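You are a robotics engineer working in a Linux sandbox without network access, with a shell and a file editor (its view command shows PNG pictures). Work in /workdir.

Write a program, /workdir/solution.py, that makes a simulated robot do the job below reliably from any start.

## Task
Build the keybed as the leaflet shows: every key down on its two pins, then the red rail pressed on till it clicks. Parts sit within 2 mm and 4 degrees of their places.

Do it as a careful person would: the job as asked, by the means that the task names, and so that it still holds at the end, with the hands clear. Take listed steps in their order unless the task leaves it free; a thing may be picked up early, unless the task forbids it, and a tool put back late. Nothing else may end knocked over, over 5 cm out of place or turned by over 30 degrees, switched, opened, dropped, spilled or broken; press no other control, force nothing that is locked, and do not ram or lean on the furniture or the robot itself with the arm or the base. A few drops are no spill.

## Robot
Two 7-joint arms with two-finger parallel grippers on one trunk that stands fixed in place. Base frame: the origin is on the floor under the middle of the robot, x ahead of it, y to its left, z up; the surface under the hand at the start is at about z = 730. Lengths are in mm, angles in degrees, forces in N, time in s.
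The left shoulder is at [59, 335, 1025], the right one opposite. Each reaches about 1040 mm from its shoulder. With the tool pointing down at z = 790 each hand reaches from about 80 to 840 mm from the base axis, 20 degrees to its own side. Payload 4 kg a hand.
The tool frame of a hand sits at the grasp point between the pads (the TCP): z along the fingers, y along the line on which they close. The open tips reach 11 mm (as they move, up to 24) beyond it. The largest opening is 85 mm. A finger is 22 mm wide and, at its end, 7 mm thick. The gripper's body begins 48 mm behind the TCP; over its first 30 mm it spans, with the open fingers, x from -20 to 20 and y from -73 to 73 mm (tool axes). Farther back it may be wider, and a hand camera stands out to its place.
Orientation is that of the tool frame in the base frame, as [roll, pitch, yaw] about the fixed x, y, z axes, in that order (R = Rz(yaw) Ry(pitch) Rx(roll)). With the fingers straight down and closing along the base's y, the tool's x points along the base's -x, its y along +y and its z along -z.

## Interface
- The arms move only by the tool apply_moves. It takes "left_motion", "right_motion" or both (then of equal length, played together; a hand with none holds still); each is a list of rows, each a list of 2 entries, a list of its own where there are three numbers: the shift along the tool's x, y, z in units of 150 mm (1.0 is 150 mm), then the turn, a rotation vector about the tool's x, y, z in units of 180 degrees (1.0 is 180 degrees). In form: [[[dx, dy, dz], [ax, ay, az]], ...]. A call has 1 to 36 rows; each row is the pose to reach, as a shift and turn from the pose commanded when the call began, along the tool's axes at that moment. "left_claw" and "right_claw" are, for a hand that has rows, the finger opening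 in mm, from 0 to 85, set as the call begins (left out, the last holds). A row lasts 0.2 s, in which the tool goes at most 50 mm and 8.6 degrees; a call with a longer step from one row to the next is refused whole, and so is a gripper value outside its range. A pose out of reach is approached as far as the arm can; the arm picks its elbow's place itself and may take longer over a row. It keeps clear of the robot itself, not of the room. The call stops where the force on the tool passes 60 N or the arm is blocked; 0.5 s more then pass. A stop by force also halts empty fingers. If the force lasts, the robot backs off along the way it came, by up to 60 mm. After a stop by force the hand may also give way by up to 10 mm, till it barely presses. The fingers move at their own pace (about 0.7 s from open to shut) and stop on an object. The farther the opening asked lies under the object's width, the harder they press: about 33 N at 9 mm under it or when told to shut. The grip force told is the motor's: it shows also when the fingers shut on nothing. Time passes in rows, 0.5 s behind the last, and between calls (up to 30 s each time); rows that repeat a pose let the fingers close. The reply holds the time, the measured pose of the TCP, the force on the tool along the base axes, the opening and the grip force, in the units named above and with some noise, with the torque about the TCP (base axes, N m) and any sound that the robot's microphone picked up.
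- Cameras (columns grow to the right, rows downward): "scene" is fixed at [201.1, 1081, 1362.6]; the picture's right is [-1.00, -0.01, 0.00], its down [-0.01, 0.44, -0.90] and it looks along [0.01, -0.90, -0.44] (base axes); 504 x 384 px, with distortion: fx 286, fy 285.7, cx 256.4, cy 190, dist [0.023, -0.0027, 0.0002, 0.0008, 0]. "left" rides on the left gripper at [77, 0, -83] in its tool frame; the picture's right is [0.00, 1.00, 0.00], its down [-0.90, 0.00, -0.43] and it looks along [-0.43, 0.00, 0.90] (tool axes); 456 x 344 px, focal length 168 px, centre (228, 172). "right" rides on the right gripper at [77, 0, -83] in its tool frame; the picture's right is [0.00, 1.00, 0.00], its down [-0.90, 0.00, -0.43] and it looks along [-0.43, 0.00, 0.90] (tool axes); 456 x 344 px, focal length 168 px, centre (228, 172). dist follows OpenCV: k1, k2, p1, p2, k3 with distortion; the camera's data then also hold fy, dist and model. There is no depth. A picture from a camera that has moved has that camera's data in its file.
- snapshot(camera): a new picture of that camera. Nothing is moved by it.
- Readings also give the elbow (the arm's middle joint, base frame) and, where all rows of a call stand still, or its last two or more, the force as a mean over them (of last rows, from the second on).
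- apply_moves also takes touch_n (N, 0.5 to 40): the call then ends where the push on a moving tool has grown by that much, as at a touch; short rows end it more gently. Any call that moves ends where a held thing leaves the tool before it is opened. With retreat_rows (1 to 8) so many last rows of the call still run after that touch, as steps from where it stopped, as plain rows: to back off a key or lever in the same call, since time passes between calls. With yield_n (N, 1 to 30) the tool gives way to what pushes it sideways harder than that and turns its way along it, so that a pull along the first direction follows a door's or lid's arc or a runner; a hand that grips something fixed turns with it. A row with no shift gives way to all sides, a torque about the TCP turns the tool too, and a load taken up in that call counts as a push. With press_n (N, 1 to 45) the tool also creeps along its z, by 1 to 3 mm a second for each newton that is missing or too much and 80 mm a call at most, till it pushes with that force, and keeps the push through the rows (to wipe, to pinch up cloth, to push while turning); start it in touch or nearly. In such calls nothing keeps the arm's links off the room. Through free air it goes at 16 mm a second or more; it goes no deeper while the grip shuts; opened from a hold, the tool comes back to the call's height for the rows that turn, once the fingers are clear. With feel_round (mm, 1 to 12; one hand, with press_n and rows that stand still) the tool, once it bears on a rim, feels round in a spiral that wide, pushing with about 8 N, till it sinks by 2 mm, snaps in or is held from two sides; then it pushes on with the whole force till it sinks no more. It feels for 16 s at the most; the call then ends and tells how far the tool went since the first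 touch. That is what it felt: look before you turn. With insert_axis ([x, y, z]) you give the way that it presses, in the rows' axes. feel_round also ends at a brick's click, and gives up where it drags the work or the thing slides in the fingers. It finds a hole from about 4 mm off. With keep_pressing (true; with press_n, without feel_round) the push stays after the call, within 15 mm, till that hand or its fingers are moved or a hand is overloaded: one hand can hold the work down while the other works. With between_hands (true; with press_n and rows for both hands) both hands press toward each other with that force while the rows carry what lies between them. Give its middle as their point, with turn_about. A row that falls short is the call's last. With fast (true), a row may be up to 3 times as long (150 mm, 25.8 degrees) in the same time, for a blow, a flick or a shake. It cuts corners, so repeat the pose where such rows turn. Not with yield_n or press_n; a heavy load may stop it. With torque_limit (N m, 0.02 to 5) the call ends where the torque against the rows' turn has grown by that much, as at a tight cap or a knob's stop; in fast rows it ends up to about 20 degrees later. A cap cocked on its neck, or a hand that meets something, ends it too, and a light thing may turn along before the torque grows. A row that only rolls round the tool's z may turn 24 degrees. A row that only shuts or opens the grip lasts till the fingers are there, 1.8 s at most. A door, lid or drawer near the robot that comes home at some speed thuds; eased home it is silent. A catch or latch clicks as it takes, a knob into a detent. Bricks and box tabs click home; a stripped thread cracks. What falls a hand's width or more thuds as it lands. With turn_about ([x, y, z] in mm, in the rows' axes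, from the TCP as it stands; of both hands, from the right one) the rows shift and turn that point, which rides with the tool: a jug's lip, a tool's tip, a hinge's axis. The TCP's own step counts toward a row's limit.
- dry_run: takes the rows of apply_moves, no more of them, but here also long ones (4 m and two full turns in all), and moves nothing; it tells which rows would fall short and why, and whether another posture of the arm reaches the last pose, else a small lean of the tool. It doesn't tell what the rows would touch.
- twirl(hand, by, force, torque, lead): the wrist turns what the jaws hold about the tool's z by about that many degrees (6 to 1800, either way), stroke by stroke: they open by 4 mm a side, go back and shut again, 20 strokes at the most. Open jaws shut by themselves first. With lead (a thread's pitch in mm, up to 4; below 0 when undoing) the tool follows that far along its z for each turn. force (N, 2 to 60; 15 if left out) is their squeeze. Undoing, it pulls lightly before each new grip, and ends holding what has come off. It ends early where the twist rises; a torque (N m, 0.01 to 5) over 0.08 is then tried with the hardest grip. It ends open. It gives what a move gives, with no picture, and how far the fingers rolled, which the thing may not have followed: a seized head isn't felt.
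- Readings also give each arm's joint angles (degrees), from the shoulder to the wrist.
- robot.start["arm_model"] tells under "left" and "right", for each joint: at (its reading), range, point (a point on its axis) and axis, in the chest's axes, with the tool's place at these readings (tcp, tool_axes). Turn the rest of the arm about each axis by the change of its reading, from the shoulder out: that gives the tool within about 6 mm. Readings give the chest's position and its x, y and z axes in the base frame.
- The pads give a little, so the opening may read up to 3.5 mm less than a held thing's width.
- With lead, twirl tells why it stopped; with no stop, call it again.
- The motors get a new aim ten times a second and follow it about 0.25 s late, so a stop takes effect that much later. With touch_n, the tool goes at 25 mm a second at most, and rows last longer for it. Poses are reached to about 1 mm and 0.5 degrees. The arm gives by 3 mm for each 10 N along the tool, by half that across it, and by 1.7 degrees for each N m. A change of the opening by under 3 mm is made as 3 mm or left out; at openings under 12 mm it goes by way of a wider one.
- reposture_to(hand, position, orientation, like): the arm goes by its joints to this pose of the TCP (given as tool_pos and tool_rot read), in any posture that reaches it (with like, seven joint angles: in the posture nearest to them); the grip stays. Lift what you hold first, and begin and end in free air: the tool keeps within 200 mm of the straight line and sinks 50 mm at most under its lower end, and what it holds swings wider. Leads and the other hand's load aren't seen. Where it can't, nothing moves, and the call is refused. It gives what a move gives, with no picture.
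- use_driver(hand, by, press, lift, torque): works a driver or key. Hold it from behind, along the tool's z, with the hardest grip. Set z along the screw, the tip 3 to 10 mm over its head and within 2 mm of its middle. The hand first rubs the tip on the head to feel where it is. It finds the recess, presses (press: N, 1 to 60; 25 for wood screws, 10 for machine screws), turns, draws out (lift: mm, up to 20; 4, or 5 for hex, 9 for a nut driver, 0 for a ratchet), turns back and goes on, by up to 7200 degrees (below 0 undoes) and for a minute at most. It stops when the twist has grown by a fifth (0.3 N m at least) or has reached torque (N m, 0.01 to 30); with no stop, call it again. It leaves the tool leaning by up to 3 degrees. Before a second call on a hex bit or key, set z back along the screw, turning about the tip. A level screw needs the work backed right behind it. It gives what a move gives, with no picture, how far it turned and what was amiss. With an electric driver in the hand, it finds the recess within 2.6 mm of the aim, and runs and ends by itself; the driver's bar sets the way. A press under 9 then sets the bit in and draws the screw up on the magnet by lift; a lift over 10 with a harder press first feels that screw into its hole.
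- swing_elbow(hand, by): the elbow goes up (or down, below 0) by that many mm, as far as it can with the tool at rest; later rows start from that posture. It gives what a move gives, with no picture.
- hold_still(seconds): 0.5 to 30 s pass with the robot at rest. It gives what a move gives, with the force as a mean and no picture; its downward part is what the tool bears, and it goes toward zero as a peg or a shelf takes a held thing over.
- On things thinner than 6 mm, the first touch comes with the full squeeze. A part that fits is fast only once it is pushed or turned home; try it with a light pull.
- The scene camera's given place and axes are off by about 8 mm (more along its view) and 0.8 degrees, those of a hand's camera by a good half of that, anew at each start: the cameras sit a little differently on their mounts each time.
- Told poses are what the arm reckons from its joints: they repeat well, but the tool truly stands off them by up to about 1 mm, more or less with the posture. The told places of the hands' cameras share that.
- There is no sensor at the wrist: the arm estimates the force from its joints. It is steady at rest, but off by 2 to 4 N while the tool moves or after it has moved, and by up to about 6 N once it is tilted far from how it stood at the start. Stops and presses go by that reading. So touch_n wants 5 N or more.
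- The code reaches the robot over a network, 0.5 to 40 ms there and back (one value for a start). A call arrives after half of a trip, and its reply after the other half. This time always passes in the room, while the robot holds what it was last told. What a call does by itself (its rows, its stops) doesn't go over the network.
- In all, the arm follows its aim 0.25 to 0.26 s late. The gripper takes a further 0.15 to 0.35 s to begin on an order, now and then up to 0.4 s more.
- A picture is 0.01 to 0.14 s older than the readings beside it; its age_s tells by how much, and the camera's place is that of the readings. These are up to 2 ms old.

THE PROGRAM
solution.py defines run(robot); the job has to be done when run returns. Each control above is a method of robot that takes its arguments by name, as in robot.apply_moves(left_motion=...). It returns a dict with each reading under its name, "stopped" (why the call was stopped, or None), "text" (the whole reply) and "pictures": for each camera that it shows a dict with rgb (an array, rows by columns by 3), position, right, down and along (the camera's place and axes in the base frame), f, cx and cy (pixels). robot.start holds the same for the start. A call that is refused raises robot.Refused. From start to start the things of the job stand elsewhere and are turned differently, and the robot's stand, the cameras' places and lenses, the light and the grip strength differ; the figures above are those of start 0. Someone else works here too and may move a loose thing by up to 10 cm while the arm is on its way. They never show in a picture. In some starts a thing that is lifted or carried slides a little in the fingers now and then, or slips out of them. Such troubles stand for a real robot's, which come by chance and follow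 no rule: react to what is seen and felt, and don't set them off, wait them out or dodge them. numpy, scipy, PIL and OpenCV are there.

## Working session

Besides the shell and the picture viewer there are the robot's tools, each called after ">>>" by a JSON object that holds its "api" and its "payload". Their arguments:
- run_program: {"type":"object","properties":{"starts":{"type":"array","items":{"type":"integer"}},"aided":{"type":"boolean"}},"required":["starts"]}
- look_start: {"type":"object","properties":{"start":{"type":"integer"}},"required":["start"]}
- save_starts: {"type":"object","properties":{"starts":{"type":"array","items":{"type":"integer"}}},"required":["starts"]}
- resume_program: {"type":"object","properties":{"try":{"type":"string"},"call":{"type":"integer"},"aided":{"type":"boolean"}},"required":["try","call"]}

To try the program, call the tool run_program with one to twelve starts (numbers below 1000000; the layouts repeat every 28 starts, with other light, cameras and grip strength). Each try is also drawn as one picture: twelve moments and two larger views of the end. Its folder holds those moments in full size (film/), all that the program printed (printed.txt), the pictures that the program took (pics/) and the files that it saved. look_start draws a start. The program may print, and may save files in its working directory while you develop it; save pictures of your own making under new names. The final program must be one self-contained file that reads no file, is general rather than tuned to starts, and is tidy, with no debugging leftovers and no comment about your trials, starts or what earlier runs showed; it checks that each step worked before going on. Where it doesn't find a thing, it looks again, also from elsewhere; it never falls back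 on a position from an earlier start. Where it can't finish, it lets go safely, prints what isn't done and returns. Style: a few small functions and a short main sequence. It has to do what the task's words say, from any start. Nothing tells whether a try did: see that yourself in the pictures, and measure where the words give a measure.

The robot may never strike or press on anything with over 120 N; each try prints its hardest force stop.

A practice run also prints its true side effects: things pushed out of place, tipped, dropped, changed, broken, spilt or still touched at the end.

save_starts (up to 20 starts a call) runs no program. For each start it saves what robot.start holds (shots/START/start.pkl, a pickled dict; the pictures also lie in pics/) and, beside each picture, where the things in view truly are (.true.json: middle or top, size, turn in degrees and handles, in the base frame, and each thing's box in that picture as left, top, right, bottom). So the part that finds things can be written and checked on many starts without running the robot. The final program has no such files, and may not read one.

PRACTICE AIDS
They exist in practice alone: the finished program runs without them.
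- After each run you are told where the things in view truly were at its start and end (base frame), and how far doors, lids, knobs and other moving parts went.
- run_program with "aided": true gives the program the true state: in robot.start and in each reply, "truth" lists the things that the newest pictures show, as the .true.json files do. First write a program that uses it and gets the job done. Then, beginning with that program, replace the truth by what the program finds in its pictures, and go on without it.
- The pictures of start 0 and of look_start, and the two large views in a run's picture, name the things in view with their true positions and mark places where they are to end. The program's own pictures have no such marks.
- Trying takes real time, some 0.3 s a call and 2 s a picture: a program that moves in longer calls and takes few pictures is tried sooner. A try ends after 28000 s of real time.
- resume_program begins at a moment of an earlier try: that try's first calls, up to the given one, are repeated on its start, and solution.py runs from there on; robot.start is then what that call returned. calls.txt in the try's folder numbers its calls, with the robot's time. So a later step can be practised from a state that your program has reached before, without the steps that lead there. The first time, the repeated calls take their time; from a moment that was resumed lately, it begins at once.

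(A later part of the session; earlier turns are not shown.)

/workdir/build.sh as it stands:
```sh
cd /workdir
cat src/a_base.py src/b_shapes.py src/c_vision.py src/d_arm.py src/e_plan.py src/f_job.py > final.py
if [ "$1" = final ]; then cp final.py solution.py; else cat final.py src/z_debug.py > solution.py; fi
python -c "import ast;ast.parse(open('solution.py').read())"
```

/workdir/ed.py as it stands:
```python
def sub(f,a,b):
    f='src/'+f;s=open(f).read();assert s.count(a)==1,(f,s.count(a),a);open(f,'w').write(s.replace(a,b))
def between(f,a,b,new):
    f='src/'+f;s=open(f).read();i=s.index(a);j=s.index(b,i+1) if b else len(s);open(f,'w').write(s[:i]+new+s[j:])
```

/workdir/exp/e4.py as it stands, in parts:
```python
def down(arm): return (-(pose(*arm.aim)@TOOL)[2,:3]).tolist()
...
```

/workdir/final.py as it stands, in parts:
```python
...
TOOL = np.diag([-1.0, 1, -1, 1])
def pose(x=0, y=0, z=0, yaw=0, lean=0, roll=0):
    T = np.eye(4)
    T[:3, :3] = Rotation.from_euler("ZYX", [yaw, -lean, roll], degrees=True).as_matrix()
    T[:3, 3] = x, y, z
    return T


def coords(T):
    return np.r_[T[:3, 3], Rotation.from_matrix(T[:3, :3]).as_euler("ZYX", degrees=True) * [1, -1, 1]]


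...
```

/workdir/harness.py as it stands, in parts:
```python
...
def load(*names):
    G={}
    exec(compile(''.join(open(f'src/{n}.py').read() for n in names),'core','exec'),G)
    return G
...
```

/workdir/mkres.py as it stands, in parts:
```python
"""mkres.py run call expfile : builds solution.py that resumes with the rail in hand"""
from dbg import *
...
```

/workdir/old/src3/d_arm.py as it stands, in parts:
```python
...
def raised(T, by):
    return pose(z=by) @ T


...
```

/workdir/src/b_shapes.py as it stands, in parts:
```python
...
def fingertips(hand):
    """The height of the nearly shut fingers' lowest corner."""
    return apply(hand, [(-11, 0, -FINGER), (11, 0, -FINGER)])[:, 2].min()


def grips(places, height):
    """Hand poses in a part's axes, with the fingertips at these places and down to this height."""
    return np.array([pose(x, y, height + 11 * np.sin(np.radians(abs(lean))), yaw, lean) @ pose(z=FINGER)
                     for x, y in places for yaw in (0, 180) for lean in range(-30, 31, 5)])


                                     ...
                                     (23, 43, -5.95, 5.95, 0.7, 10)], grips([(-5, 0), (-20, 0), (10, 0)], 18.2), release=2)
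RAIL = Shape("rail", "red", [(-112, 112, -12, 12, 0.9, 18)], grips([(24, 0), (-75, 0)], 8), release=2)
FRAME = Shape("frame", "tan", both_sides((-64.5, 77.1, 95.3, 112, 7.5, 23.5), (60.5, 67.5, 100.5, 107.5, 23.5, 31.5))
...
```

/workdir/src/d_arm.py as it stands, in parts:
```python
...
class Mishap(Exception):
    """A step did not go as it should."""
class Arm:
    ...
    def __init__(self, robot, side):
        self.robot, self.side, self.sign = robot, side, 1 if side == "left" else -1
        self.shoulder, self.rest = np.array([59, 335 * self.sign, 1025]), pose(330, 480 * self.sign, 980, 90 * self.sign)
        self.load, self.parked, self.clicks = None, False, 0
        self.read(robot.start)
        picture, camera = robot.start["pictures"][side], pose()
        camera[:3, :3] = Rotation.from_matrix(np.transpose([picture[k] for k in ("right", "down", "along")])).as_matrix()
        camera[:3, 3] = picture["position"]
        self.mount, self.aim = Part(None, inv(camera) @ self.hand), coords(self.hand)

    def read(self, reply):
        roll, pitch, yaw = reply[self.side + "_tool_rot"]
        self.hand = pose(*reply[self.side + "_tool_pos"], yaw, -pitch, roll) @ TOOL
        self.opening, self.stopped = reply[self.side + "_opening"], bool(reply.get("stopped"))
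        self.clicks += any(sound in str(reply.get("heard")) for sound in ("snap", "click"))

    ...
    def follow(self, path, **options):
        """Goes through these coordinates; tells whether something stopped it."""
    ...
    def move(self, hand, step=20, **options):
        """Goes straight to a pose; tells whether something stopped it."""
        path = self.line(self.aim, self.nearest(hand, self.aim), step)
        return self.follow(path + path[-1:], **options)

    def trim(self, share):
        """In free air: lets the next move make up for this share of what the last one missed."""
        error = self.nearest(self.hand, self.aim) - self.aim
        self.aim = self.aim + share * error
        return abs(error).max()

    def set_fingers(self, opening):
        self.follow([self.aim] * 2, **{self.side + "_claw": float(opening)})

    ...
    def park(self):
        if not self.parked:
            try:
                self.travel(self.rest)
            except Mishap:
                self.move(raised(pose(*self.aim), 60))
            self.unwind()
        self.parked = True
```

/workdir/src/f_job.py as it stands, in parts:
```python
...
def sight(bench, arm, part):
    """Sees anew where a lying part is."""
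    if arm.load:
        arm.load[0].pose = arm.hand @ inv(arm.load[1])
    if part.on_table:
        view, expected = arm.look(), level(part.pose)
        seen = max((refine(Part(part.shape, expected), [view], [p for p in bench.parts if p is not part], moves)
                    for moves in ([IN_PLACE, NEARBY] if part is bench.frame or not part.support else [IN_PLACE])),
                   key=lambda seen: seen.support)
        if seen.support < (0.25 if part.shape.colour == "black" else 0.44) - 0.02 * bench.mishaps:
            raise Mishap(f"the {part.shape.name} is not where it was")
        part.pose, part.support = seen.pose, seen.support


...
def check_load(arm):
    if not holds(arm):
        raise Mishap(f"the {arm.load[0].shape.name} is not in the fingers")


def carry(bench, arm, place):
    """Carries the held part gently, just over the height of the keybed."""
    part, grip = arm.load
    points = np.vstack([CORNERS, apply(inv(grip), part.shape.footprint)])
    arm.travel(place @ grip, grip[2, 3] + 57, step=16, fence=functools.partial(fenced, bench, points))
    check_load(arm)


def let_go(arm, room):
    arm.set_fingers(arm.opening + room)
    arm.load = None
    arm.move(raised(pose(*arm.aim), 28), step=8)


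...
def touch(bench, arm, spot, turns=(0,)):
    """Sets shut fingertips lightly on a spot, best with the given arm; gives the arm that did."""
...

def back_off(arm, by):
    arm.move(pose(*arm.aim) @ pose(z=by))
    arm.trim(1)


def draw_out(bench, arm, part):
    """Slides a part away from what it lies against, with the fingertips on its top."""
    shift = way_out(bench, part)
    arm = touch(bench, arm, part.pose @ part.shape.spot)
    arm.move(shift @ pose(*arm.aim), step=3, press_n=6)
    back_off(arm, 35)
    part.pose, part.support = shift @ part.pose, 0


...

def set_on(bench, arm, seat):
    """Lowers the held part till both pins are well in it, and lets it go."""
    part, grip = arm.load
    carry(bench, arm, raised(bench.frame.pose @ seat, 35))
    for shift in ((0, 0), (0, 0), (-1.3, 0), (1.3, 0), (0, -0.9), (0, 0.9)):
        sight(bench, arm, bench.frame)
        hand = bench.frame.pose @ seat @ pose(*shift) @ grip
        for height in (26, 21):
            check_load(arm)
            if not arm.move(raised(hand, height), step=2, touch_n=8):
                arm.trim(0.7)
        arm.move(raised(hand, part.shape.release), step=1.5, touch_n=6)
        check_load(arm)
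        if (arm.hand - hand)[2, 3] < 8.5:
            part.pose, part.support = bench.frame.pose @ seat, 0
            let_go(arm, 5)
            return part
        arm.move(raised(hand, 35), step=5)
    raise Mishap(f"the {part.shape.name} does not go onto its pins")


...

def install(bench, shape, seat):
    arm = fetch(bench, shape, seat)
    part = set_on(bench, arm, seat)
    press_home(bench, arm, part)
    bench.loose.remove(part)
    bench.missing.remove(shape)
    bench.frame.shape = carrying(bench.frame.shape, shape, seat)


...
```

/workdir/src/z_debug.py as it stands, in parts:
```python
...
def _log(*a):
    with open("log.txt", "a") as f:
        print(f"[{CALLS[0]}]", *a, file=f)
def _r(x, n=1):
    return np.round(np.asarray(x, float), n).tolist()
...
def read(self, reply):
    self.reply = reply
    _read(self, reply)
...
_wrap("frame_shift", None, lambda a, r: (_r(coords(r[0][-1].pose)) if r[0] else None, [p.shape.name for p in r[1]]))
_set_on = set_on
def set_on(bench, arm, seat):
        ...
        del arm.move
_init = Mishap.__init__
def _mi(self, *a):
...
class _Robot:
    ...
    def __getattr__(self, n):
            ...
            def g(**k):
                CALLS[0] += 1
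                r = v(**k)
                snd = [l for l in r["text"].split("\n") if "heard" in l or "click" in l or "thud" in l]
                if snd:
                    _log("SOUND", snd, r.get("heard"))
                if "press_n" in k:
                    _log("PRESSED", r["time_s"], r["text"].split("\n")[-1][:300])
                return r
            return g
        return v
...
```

```bash
cd /workdir && cp -r src old/src5 && python - <<'EOF'
from ed import *
sub('src/d_arm.py','''    def set_fingers(self, opening):''','''    def push(self, force, rows, **options):
        """Pushes straight down, however the hand leans."""
        self.follow([self.aim] * rows, press_n=force, insert_axis=(-(pose(*self.aim) @ TOOL)[2, :3]).tolist(), **options)

    def set_fingers(self, opening):''')
sub('src/d_arm.py','self.load, self.parked, self.clicks = None, False, 0','self.load, self.parked, self.clicked = None, False, False')
sub('src/d_arm.py','self.clicks += any(','self.clicked |= any(')
sub('src/b_shapes.py','grips([(24, 0), (-75, 0)], 8)','grips([(24, 0)], 8)')
between('src/f_job.py','def set_on(','def install(','''def lower(arm, hand):
    """Lowers the held part onto its pins, and feels for them where it sticks; tells whether both are well in it."""
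    shape = arm.load[0].shape
    for height in (26, 21):
        check_load(arm)
        if not arm.move(raised(hand, height), step=2, touch_n=8):
            arm.trim(0.7)
    arm.move(raised(hand, shape.release), step=1.5, touch_n=6)
    for may_feel in (True, True, True, False):
        check_load(arm)
        if (arm.hand - hand)[2, 3] < (4.5 if shape is RAIL else 8.5):
            return True
        if not (may_feel and arm.stopped):
            return False
        arm.push(8, 3, feel_round=3)
        arm.trim(1)


def set_on(bench, arm, seat):
    """Sets the held part on its pins and lets it go."""
    part, grip = arm.load
    carry(bench, arm, raised(bench.frame.pose @ seat, 35))
    for shift in (0, 0, 4, -4):
        sight(bench, arm, bench.frame)
        hand = bench.frame.pose @ seat @ pose(shift) @ grip
        if lower(arm, hand):
            part.pose, part.support = bench.frame.pose @ seat, 0
            let_go(arm, 5)
            return part
        back_off(arm, 20)
        arm.move(raised(hand, 35), step=5)
    raise Mishap(f"the {part.shape.name} does not go onto its pins")


def press(bench, arm, spot, force):
    """Presses on a spot with the shut fingertips; gives how high above the spot they stopped."""
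    arm = touch(bench, arm, spot, range(0, 180, 15) if force > 20 else (0,))
    if force > 6 and fingertips(arm.hand) > spot[2, 3] - 4:
        arm.push(force, 12, yield_n=5)
    height = fingertips(arm.hand) - spot[2, 3]
    back_off(arm, 25 + 1.2 * force)
    return height


def press_home(bench, arm, part):
    """Presses a key down on its pins, or the rail till it clicks, and checks that it is down."""
    rail = part.shape is RAIL
    for x, force in ((0, 33), (85, 40), (-85, 40), (0, 45)) if rail else ((0, 6), (0, 15)):
        height = press(bench, arm, part.pose @ part.shape.spot @ pose(x), force)
        if any(other.clicked for other in bench.arms) or force == 45 and abs(height) < 0.8 if rail else -3 < height < 1.5:
            return
    part.pose = raised(part.pose, height)
    raise Mishap(f"the {part.shape.name} is not down in its place")


''')
EOF
cat ed.py; grep -n "set_on\|install G\|install F\|frame moved" runs/018_start69/log.txt | head -24 | cut -c1-100
```

```text
def sub(f,a,b):
    f='src/'+f;s=open(f).read();assert s.count(a)==1,(f,s.count(a),a);open(f,'w').write(s.replace(a,b))
def between(f,a,b,new):
    f='src/'+f;s=open(f).read();i=s.index(a);j=s.index(b,i+1) if b else len(s);open(f,'w').write(s[:i]+new+s[j:])
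40:[62]   refine view 21 frame moved [-0.2, 0.2, 0.0, -0.0, 0.0, -0.0] at [707.8, -87.9, 730.0, -3.7
41:[62]   refine view 21 frame moved [-0.2, 0.2, 0.0, -0.0, 0.0, -0.0] at [707.8, -87.9, 730.0, -3.7
45:[65] set_on [-0.1, -0.1, 5.7, -0.1, -0.1, 0.0] False
64:[84]   refine view 23 frame moved [0.3, -0.3, 0.0, 0.0, -0.0, -0.0] at [708.1, -88.2, 730.0, -3.7
65:[84]   refine view 23 frame moved [0.3, -0.3, 0.0, 0.0, -0.0, -0.0] at [708.1, -88.2, 730.0, -3.7
69:[87] set_on [0.0, 0.5, 6.2, -0.0, -0.1, 0.3] False
87:[104]   refine view 25 frame moved [0.0, 0.0, -0.0, 0.0, 0.0, -0.0] at [708.2, -88.2, 730.0, -3.7
88:[104]   refine view 25 frame moved [0.0, 0.0, -0.0, 0.0, 0.0, -0.0] at [708.2, -88.2, 730.0, -3.7
92:[107] set_on [-0.4, -0.1, 6.0, 0.0, -0.2, 0.2] False
100:[113] install F key
110:[123]   refine view 27 frame moved [-0.1, 0.0, 0.0, -0.0, -0.0, -0.0] at [708.0, -88.1, 730.0, -
111:[123]   refine view 27 frame moved [-0.1, 0.0, 0.0, -0.0, -0.0, -0.0] at [708.0, -88.1, 730.0, -
115:[126] set_on [0.1, 0.1, 7.1, 0.0, -0.2, 0.0] False
123:[132] install G key
133:[144]   refine view 29 frame moved [0.2, -0.0, 0.0, 0.0, 0.0, -0.0] at [708.3, -88.2, 730.0, -3.
134:[144]   refine view 29 frame moved [0.2, -0.0, 0.0, 0.0, 0.0, -0.0] at [708.3, -88.2, 730.0, -3.
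138:[147] set_on [0.5, -0.4, 6.1, 0.2, -0.3, 0.1] False
156:[163]   refine view 31 frame moved [0.2, -0.1, 0.0, -0.1, -0.0, 0.0] at [708.5, -88.3, 730.0, -3
157:[163]   refine view 31 frame moved [0.2, -0.1, 0.0, -0.1, -0.0, 0.0] at [708.5, -88.3, 730.0, -3
161:[166] set_on [0.1, -0.2, 5.7, -0.1, 0.0, 0.1] False
219:[237]   refine view 54 frame moved [-0.2, -0.3, -0.0, -0.0, -0.0, -0.0] at [708.0, -88.6, 730.0,
220:[237]   refine view 54 frame moved [-0.2, -0.3, -0.0, -0.0, -0.0, -0.0] at [708.0, -88.6, 730.0,
224:[240] set_on [0.2, 0.1, 5.8, 0.1, 0.2, 0.0] False
242:[257]   refine view 56 frame moved [0.3, 0.3, -0.0, -0.0, -0.0, 0.0] at [708.3, -88.3, 730.0, -3Traceback (most recent call last):
  File "<stdin>", line 2, in <module>
  File "/workdir/ed.py", line 2, in sub
    f='src/'+f;s=open(f).read();assert s.count(a)==1,(f,s.count(a),a);open(f,'w').write(s.replace(a,b))
                 ~~~~^^^
FileNotFoundError: [Errno 2] No such file or directory: 'src/src/d_arm.py'
```

```bash
cd /workdir && python - <<'EOF'
from ed import *
sub('d_arm.py','''    def set_fingers(self, opening):''','''    def push(self, force, rows, **options):
        """Pushes straight down, however the hand leans."""
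        down = -(pose(*self.aim) @ TOOL)[2, :3]
        return self.follow([self.aim] * rows, press_n=force, insert_axis=down.tolist(), **options)

    def rise(self, by):
        """Goes straight up into free air."""
        self.move(raised(pose(*self.aim), by), step=8)
        self.trim(1)

    def set_fingers(self, opening):''')
sub('d_arm.py','self.load, self.parked, self.clicks = None, False, 0','self.load, self.parked, self.clicked = None, False, False')
sub('d_arm.py','self.clicks += any(','self.clicked |= any(')
sub('d_arm.py','self.move(raised(pose(*self.aim), 60))','self.rise(60)')
sub('b_shapes.py','grips([(24, 0), (-75, 0)], 8)','grips([(24, 0)], 8)')
sub('f_job.py','''    arm.load = None
    arm.move(raised(pose(*arm.aim), 28), step=8)''','''    arm.load = None
    arm.rise(28)''')
between('f_job.py','def back_off(','def draw_out(','')
sub('f_job.py','back_off(arm, 35)','arm.rise(35)')
sub('f_job.py','back_off(arm, 20)','arm.rise(20)')
between('f_job.py','def set_on(','def install(','''def lower(arm, hand):
    """Lowers the held part onto its pins, and feels for them where it sticks; tells whether both are well in it."""
    shape = arm.load[0].shape
    for height in (26, 21):
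        if not arm.move(raised(hand, height), step=2, touch_n=8):
            arm.trim(0.7)
        check_load(arm)
    arm.move(raised(hand, shape.release), step=1.5, touch_n=6)
    for feelings_left in (3, 2, 1, 0):
        check_load(arm)
        if (arm.hand - hand)[2, 3] < (4.5 if shape is RAIL else 8.5):
            return True
        if not (feelings_left and arm.push(8, 3, feel_round=3)):
            return False
        arm.trim(1)


def set_on(bench, arm, seat):
    """Sets the held part on its pins and lets it go."""
    part, grip = arm.load
    carry(bench, arm, raised(bench.frame.pose @ seat, 35))
    for shift in (0, 0, 4, -4):
        sight(bench, arm, bench.frame)
        hand = bench.frame.pose @ seat @ pose(shift) @ grip
        if lower(arm, hand):
            part.pose, part.support = bench.frame.pose @ seat, 0
            let_go(arm, 5)
            return part
        arm.rise(30)
        arm.move(raised(hand, 35), step=5)
    raise Mishap(f"the {part.shape.name} does not go onto its pins")


def press(bench, arm, spot, force):
    """Presses on a spot with the shut fingertips; gives how high above the spot they stopped."""
    arm = touch(bench, arm, spot, range(0, 180, 15) if force > 20 else (0,))
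    if force > 6 and fingertips(arm.hand) > spot[2, 3] - 4:
        arm.push(force, 12, yield_n=5)
    height = fingertips(arm.hand) - spot[2, 3]
    arm.rise(25 + 1.2 * force)
    return height


def press_home(bench, arm, part):
    """Presses a key down on its pins, or the rail till it clicks, and checks that it is down."""
    rail = part.shape is RAIL
    for x, force in ((0, 33), (85, 40), (-85, 40), (0, 45)) if rail else ((0, 6), (0, 15)):
        height = press(bench, arm, part.pose @ part.shape.spot @ pose(x), force)
        clicked = any(other.clicked for other in bench.arms)
        if (clicked or force == 45 and abs(height) < 0.8) if rail else -3 < height < 1.5:
            return
    part.pose = raised(part.pose, height)
    raise Mishap(f"the {part.shape.name} is not down in its place")


''')
s=open('src/z_debug.py').read()
i=s.index('_set_on = set_on');j=s.index('_init = Mishap')
s=s[:i]+'''_lower = lower
def lower(arm, hand):
    part, grip = arm.load
    move, push = arm.move, arm.push
    def where(): return _r(coords(grip @ inv(hand) @ arm.hand @ inv(grip)))
    def spy(h, **k):
        r = move(h, **k)
        if k.get("step") == 1.5:
            _log("set_on", where(), r)
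        return r
    def spy2(*a, **k):
        r = push(*a, **k)
        _log("felt", where(), (arm.reply["stopped"] or "")[28:70])
        return r
    arm.move, arm.push = spy, spy2
    try:
        return _lower(arm, hand)
    finally:
        del arm.move, arm.push
'''+s[j:]
s=s.replace('''                if "press_n" in k:
                    _log("PRESSED", r["time_s"], r["text"].split("\\n")[-1][:300])
''','')
open('src/z_debug.py','w').write(s)
s=open('mkres.py').read().replace('self.load, self.parked, self.clicks = None, False, 0','self.load, self.parked, self.clicked = None, False, False');open('mkres.py','w').write(s)
EOF
cat > exp/e5.py <<'EOF'
def experiment(bench,arm,part,grip,seat):
    for sh in [(2.5,0,0),(-2.5,0,0),(4,0,0),(-4,0,0),(0,1.5,0),(0,-1.5,0),(7,0,0),(0,0,0)]:
        sight(bench,arm,bench.frame)
        hand=bench.frame.pose@seat@pose(sh[0],sh[1],0,sh[2])@grip
        _log("EXP",sh,lower(arm,hand))
        arm.rise(30)
        arm.move(raised(hand,35),step=5)
    set_on(bench,arm,seat);press_home(bench,arm,part)
EOF
python mkres.py 018_start69 144 exp/e5.py; cat summ.py
```

```text
right G key [-4.2, 1.7, 32.6, 0.0, 10.0, 0.0] [706.0, -98.1, 811.0, -3.7, 9.8, -0.0]
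import re,glob,sys,numpy as np
for f in sorted(glob.glob(f'runs/{sys.argv[1]}_*/log.txt')):
    cur=None;ev=[];H=[];so=[];last=''
    for l in open(f):
        n=l[1:l.find(']')]
        m=re.match(r'\[\d+\] install (.*)',l)
        if m: cur=m.group(1).replace(' key','')
        m=re.match(r'\[\d+\] set_on (\[.*\]) (\w+)',l)
        if m:
            c=eval(m.group(1));so.append(c)
            if c[2]>=8.5: ev.append(f'{n}:miss {cur}{c[:3]}')
        m=re.match(r'\[\d+\] press (\d+) N height (\S+)',l)
        if m: 
            if cur=='rail': ev.append(f'P{m.group(1)}:{m.group(2)}')
            else: H.append(float(m.group(2)))
        if 'MISHAP' in l: ev.append(f'{n}:!{cur} '+(('SLIP' if 'held thing' in last else 'STOP '+last[-90:-1]) if 'on its way' in l else l.split('MISHAP ')[1].strip()))
        if 'SOUND' in l: ev.append(f'{n}:'+('click' if 'click' in l else 'thud'))
        if 'hand_over' in l: ev.append(f'{n}:HANDOVER')
        if 'Traceback' in l: ev.append('TRACEBACK')
        if 'follow' in l: last=l
    so=np.array(so or [[0]*6])
    print(f.split('/')[1][4:],f'h {min(H or [0])}..{max(H or [0])} xy sd',so[:,:2].std(0).round(1),'; '.join(ev))
```

>>> {"api": "resume_program", "payload": {"try": "018_start69", "call": 144}}

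```text
start 69: the program ran to its end; ended at 405 s after 64 calls; force stops 0; side effects: none; picture: runs/023_start69/film.png
truly, at the start (base frame, mm): keybed frame middle [708.0, -88.0, 747.0], turned -94.0 degrees; low c piano key middle [520.0, -106.0, 738.0], turned -86.0 degrees; black piano key middle [487.0, 243.0, 744.0], turned -100.0 degrees; d piano key middle [559.0, 175.0, 738.0], turned -79.0 degrees; black piano key middle [693.0, -281.0, 744.0], turned 74.0 degrees; e piano key middle [542.0, -258.0, 738.0], turned -78.0 degrees; f piano key middle [524.0, -62.0, 738.0], turned -88.0 degrees; black piano key middle [748.0, 189.0, 744.0], turned 125.0 degrees; g piano key middle [444.0, -325.0, 738.0], turned 3.0 degrees; black piano key middle [755.0, 93.0, 744.0], turned -123.0 degrees; a piano key middle [456.0, 117.0, 738.0], turned -171.0 degrees; black piano key middle [596.0, 76.0, 744.0], turned 124.0 degrees; b piano key middle [509.0, -188.0, 738.0], turned -93.0 degrees; high c piano key middle [495.0, 5.0, 738.0], turned -101.0 degrees; key rail middle [626.0, -351.0, 739.0], turned 168.0 degrees; claw arm middle [505.0, 351.0, 759.0], turned -75.0 degrees
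truly, at the end (base frame, mm): keybed frame middle [708.0, -88.0, 747.0], turned -94.0 degrees; low c piano key middle [717.0, -6.0, 751.0], turned -94.0 degrees; black piano key middle [487.0, 243.0, 744.0], turned -100.0 degrees; d piano key middle [715.0, -29.0, 751.0], turned -94.0 degrees; black piano key middle [693.0, -281.0, 744.0], turned 74.0 degrees; e piano key middle [714.0, -52.0, 751.0], turned -94.0 degrees; f piano key middle [713.0, -76.0, 751.0], turned -94.0 degrees; black piano key middle [748.0, 189.0, 744.0], turned 125.0 degrees; g piano key middle [711.0, -100.0, 751.0], turned -94.0 degrees; black piano key middle [755.0, 93.0, 744.0], turned -123.0 degrees; a piano key middle [456.0, 117.0, 738.0], turned -171.0 degrees; black piano key middle [596.0, 76.0, 744.0], turned 124.0 degrees; b piano key middle [509.0, -188.0, 738.0], turned -93.0 degrees; high c piano key middle [495.0, 5.0, 738.0], turned -101.0 degrees; key rail middle [626.0, -351.0, 739.0], turned 168.0 degrees; keybed leaflet middle [936.0, -108.0, 863.0], turned -92.0 degrees
truly, parts that move: brown mailer left front ear turns from 90 (shut) to 0 (open) degrees: -0 at the start, -0 to -0 on the way, -0 at the end; brown mailer left inner wall turns from 90 (shut) to 0 (open) degrees: -0 at the start, -0 to -0 on the way, -0 at the end; brown mailer left lid wing turns from 90 (shut) to 0 (open) degrees: 0 at the start, 0 to 0 on the way, 0 at the end
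```

```bash
cd /workdir && d=$(ls -d runs/* | tail -1); grep "EXP\|SOUND\|frame moved\|set_on\|felt\|press \|MISH" $d/log.txt | cut -c1-130 | uniq; cat $d/printed.txt
```

```text
[1]   refine view 0 frame moved [-0.0, -0.1, 0.1, -0.0, 0.0, -0.0] at [708.3, -88.3, 730.1, -3.7, 0.0, -0.0] support 0.67
[4] set_on [0.6, -0.0, 14.2, -0.1, -0.2, -0.1] True
[5] felt [-3.1, 0.3, 1.5, 0.3, -1.1, 0.0] ): it sank and bears again, or is held fro
[5] EXP (2.5, 0, 0) True
[8]   refine view 1 frame moved [0.0, -0.1, -0.0, -0.0, -0.0, -0.0] at [708.3, -88.4, 730.0, -3.7, -0.0, -0.0] support 0.69
[11] set_on [1.7, -0.4, 7.6, -0.2, 0.7, -0.3] False
[11] EXP (-2.5, 0, 0) True
[14]   refine view 2 frame moved [-0.1, -0.1, 0.1, 0.0, -0.0, -0.0] at [708.2, -88.5, 730.1, -3.7, -0.0, -0.0] support 0.7
[17] set_on [0.3, 0.6, 13.5, 0.3, -0.2, 0.1] True
[18] felt [-3.1, 0.1, 1.7, -0.6, 1.1, -0.1] ): it sank and bears again, or is held fro
[18] EXP (4, 0, 0) True
[21]   refine view 3 frame moved [0.2, 0.1, 0.0, -0.0, -0.0, -0.0] at [708.4, -88.3, 730.0, -3.7, -0.0, -0.0] support 0.7
[24] set_on [1.4, 0.6, 9.7, -0.2, 0.6, 0.2] False
[25] felt [3.2, -0.2, 1.3, -0.6, -1.8, 0.0] ): it sank and bears again, or is held fro
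[25] EXP (-4, 0, 0) True
[28]   refine view 4 frame moved [-0.1, 0.0, 0.1, -0.1, -0.0, 0.0] at [708.3, -88.3, 730.1, -3.8, -0.0, 0.0] support 0.68
[31] set_on [-0.1, -0.7, 7.5, 0.1, 0.0, -0.1] False
[31] EXP (0, 1.5, 0) True
[34]   refine view 5 frame moved [0.0, 0.1, 0.1, 0.1, -0.0, -0.0] at [708.3, -88.3, 730.1, -3.7, -0.0, -0.0] support 0.67
[37] set_on [0.3, -0.4, 13.5, -0.0, -0.1, -0.4] True
[38] felt [0.9, 1.5, 1.6, 0.2, 0.6, 0.3] ): it sank and bears again, or is held fro
[38] EXP (0, -1.5, 0) True
[41]   refine view 6 frame moved [-0.3, 0.0, 0.0, -0.0, 0.0, -0.0] at [708.1, -88.2, 730.0, -3.7, 0.0, -0.0] support 0.7
[44] set_on [0.8, 0.4, 11.0, -0.3, 0.3, -0.3] False
[45] felt [-5.6, 0.8, 5.1, 1.3, 0.6, -0.3] ): it sank and bears again, or is held fro
[45] EXP (7, 0, 0) True
[48]   refine view 7 frame moved [-0.3, 0.7, -0.1, -0.0, -0.0, -0.0] at [707.8, -87.5, 729.9, -3.7, -0.0, -0.0] support 0.62
[51] set_on [0.1, -0.1, 6.8, 0.0, 0.0, 0.1] False
[51] EXP (0, 0, 0) True
[55]   refine view 8 frame moved [0.6, -1.1, 0.1, -0.0, -0.0, 0.0] at [708.4, -88.6, 730.1, -3.7, -0.0, 0.0] support 0.66
[58] set_on [-0.1, 0.1, 6.7, 0.1, 0.0, 0.1] False
[64] press 6 N height -0.4 0s
```

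```bash
cd /workdir && python - <<'EOF'
from ed import *
sub('f_job.py','key=lambda seen: seen.support)','key=lambda seen: seen.support - norm((seen.pose - expected)[:2, 3]) / 150)')
s=open('summ.py').read()
s=s.replace("if c[2]>=8.5: ev.append(f'{n}:miss {cur}{c[:3]}')","if c[2]>=8.5 and cur!='rail': ev.append(f'{n}:miss {cur} {c[2]}')\n        m=re.match(r'\\[\\d+\\] felt (\\[.*\\]) (.*)',l)\n        if m: ev.append(f'felt{eval(m.group(1))[2]}'+('' if 'sank' in m.group(2) else '?'+m.group(2)))")
s=s.replace("'click' if 'click' in l else 'thud'","'snap' if 'snap' in l else 'thud'")
open('summ.py','w').write(s)
EOF
sh build.sh; (python t24.py 0 > a0.txt &  python t24.py 1 > a1.txt; wait); cat a0.txt a1.txt | sort -n
```

```text
0 [] 0 [('bl', 0.1), ('ra', 0.3)] 3s
1 [] 0 [('bl', 0.1)] 3s
2 [] 0 [('bl', 0.1), ('bl', 0.1)] 4s
3 [-20.0, 0.0] 0 [] 2s
4 [] 0 [] 3s
5 [-40.0, 0.0] 1 [('A ', 0.4), ('bl', 0.1)] 4s
6 [] 0 [('bl', 0.2), ('bl', 0.1)] 5s
7 [] 0 [('C4', 0.3), ('ra', 1.2)] 3s
8 [] 0 [('C4', 0.3), ('ra', 0.7)] 4s
9 [-50.0, 0.0] 1 [('C4', 0.2), ('bl', 0.2)] 4s
10 [] 0 [] 3s
11 [-50.0, 20.0] 0 [] 3s
12 [] 0 [('bl', 0.1)] 3s
13 [] 0 [('bl', 0.3), ('ra', 1.1)] 4s
14 [] 0 [] 3s
15 [] 0 [('D ', 0.1), ('bl', 0.1), ('bl', 0.2)] 5s
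16 [] 0 [('bl', 0.8)] 3s
17 [] 0 [] 2s
18 [-30.0, 0.0] 0 [('B ', 0.8), ('bl', 0.1), ('ra', 0.7)] 4s
19 [] 0 [('bl', 0.1), ('bl', 1.1), ('ra', 0.4)] 5s
20 [-20.0, 0.0] 0 [] 2s
21 [] 0 [('bl', 1.5), ('ra', 0.9)] 3s
22 [-40.0, 60.0] 2 [('bl', 12.7), ('ra', 0.7)] 4s
23 [] 0 [('bl', 0.1)] 3s
24 [-60.0, 0.0] 2 [] 3s
25 [] 0 [] 2s
26 [] 0 [] 2s
27 [-110.0, 0.0] 3 [('C3', 1.5), ('G ', 12.1), ('bl', 1.0), ('bl', 0.3), ('bl', 0.5)] 6s
```

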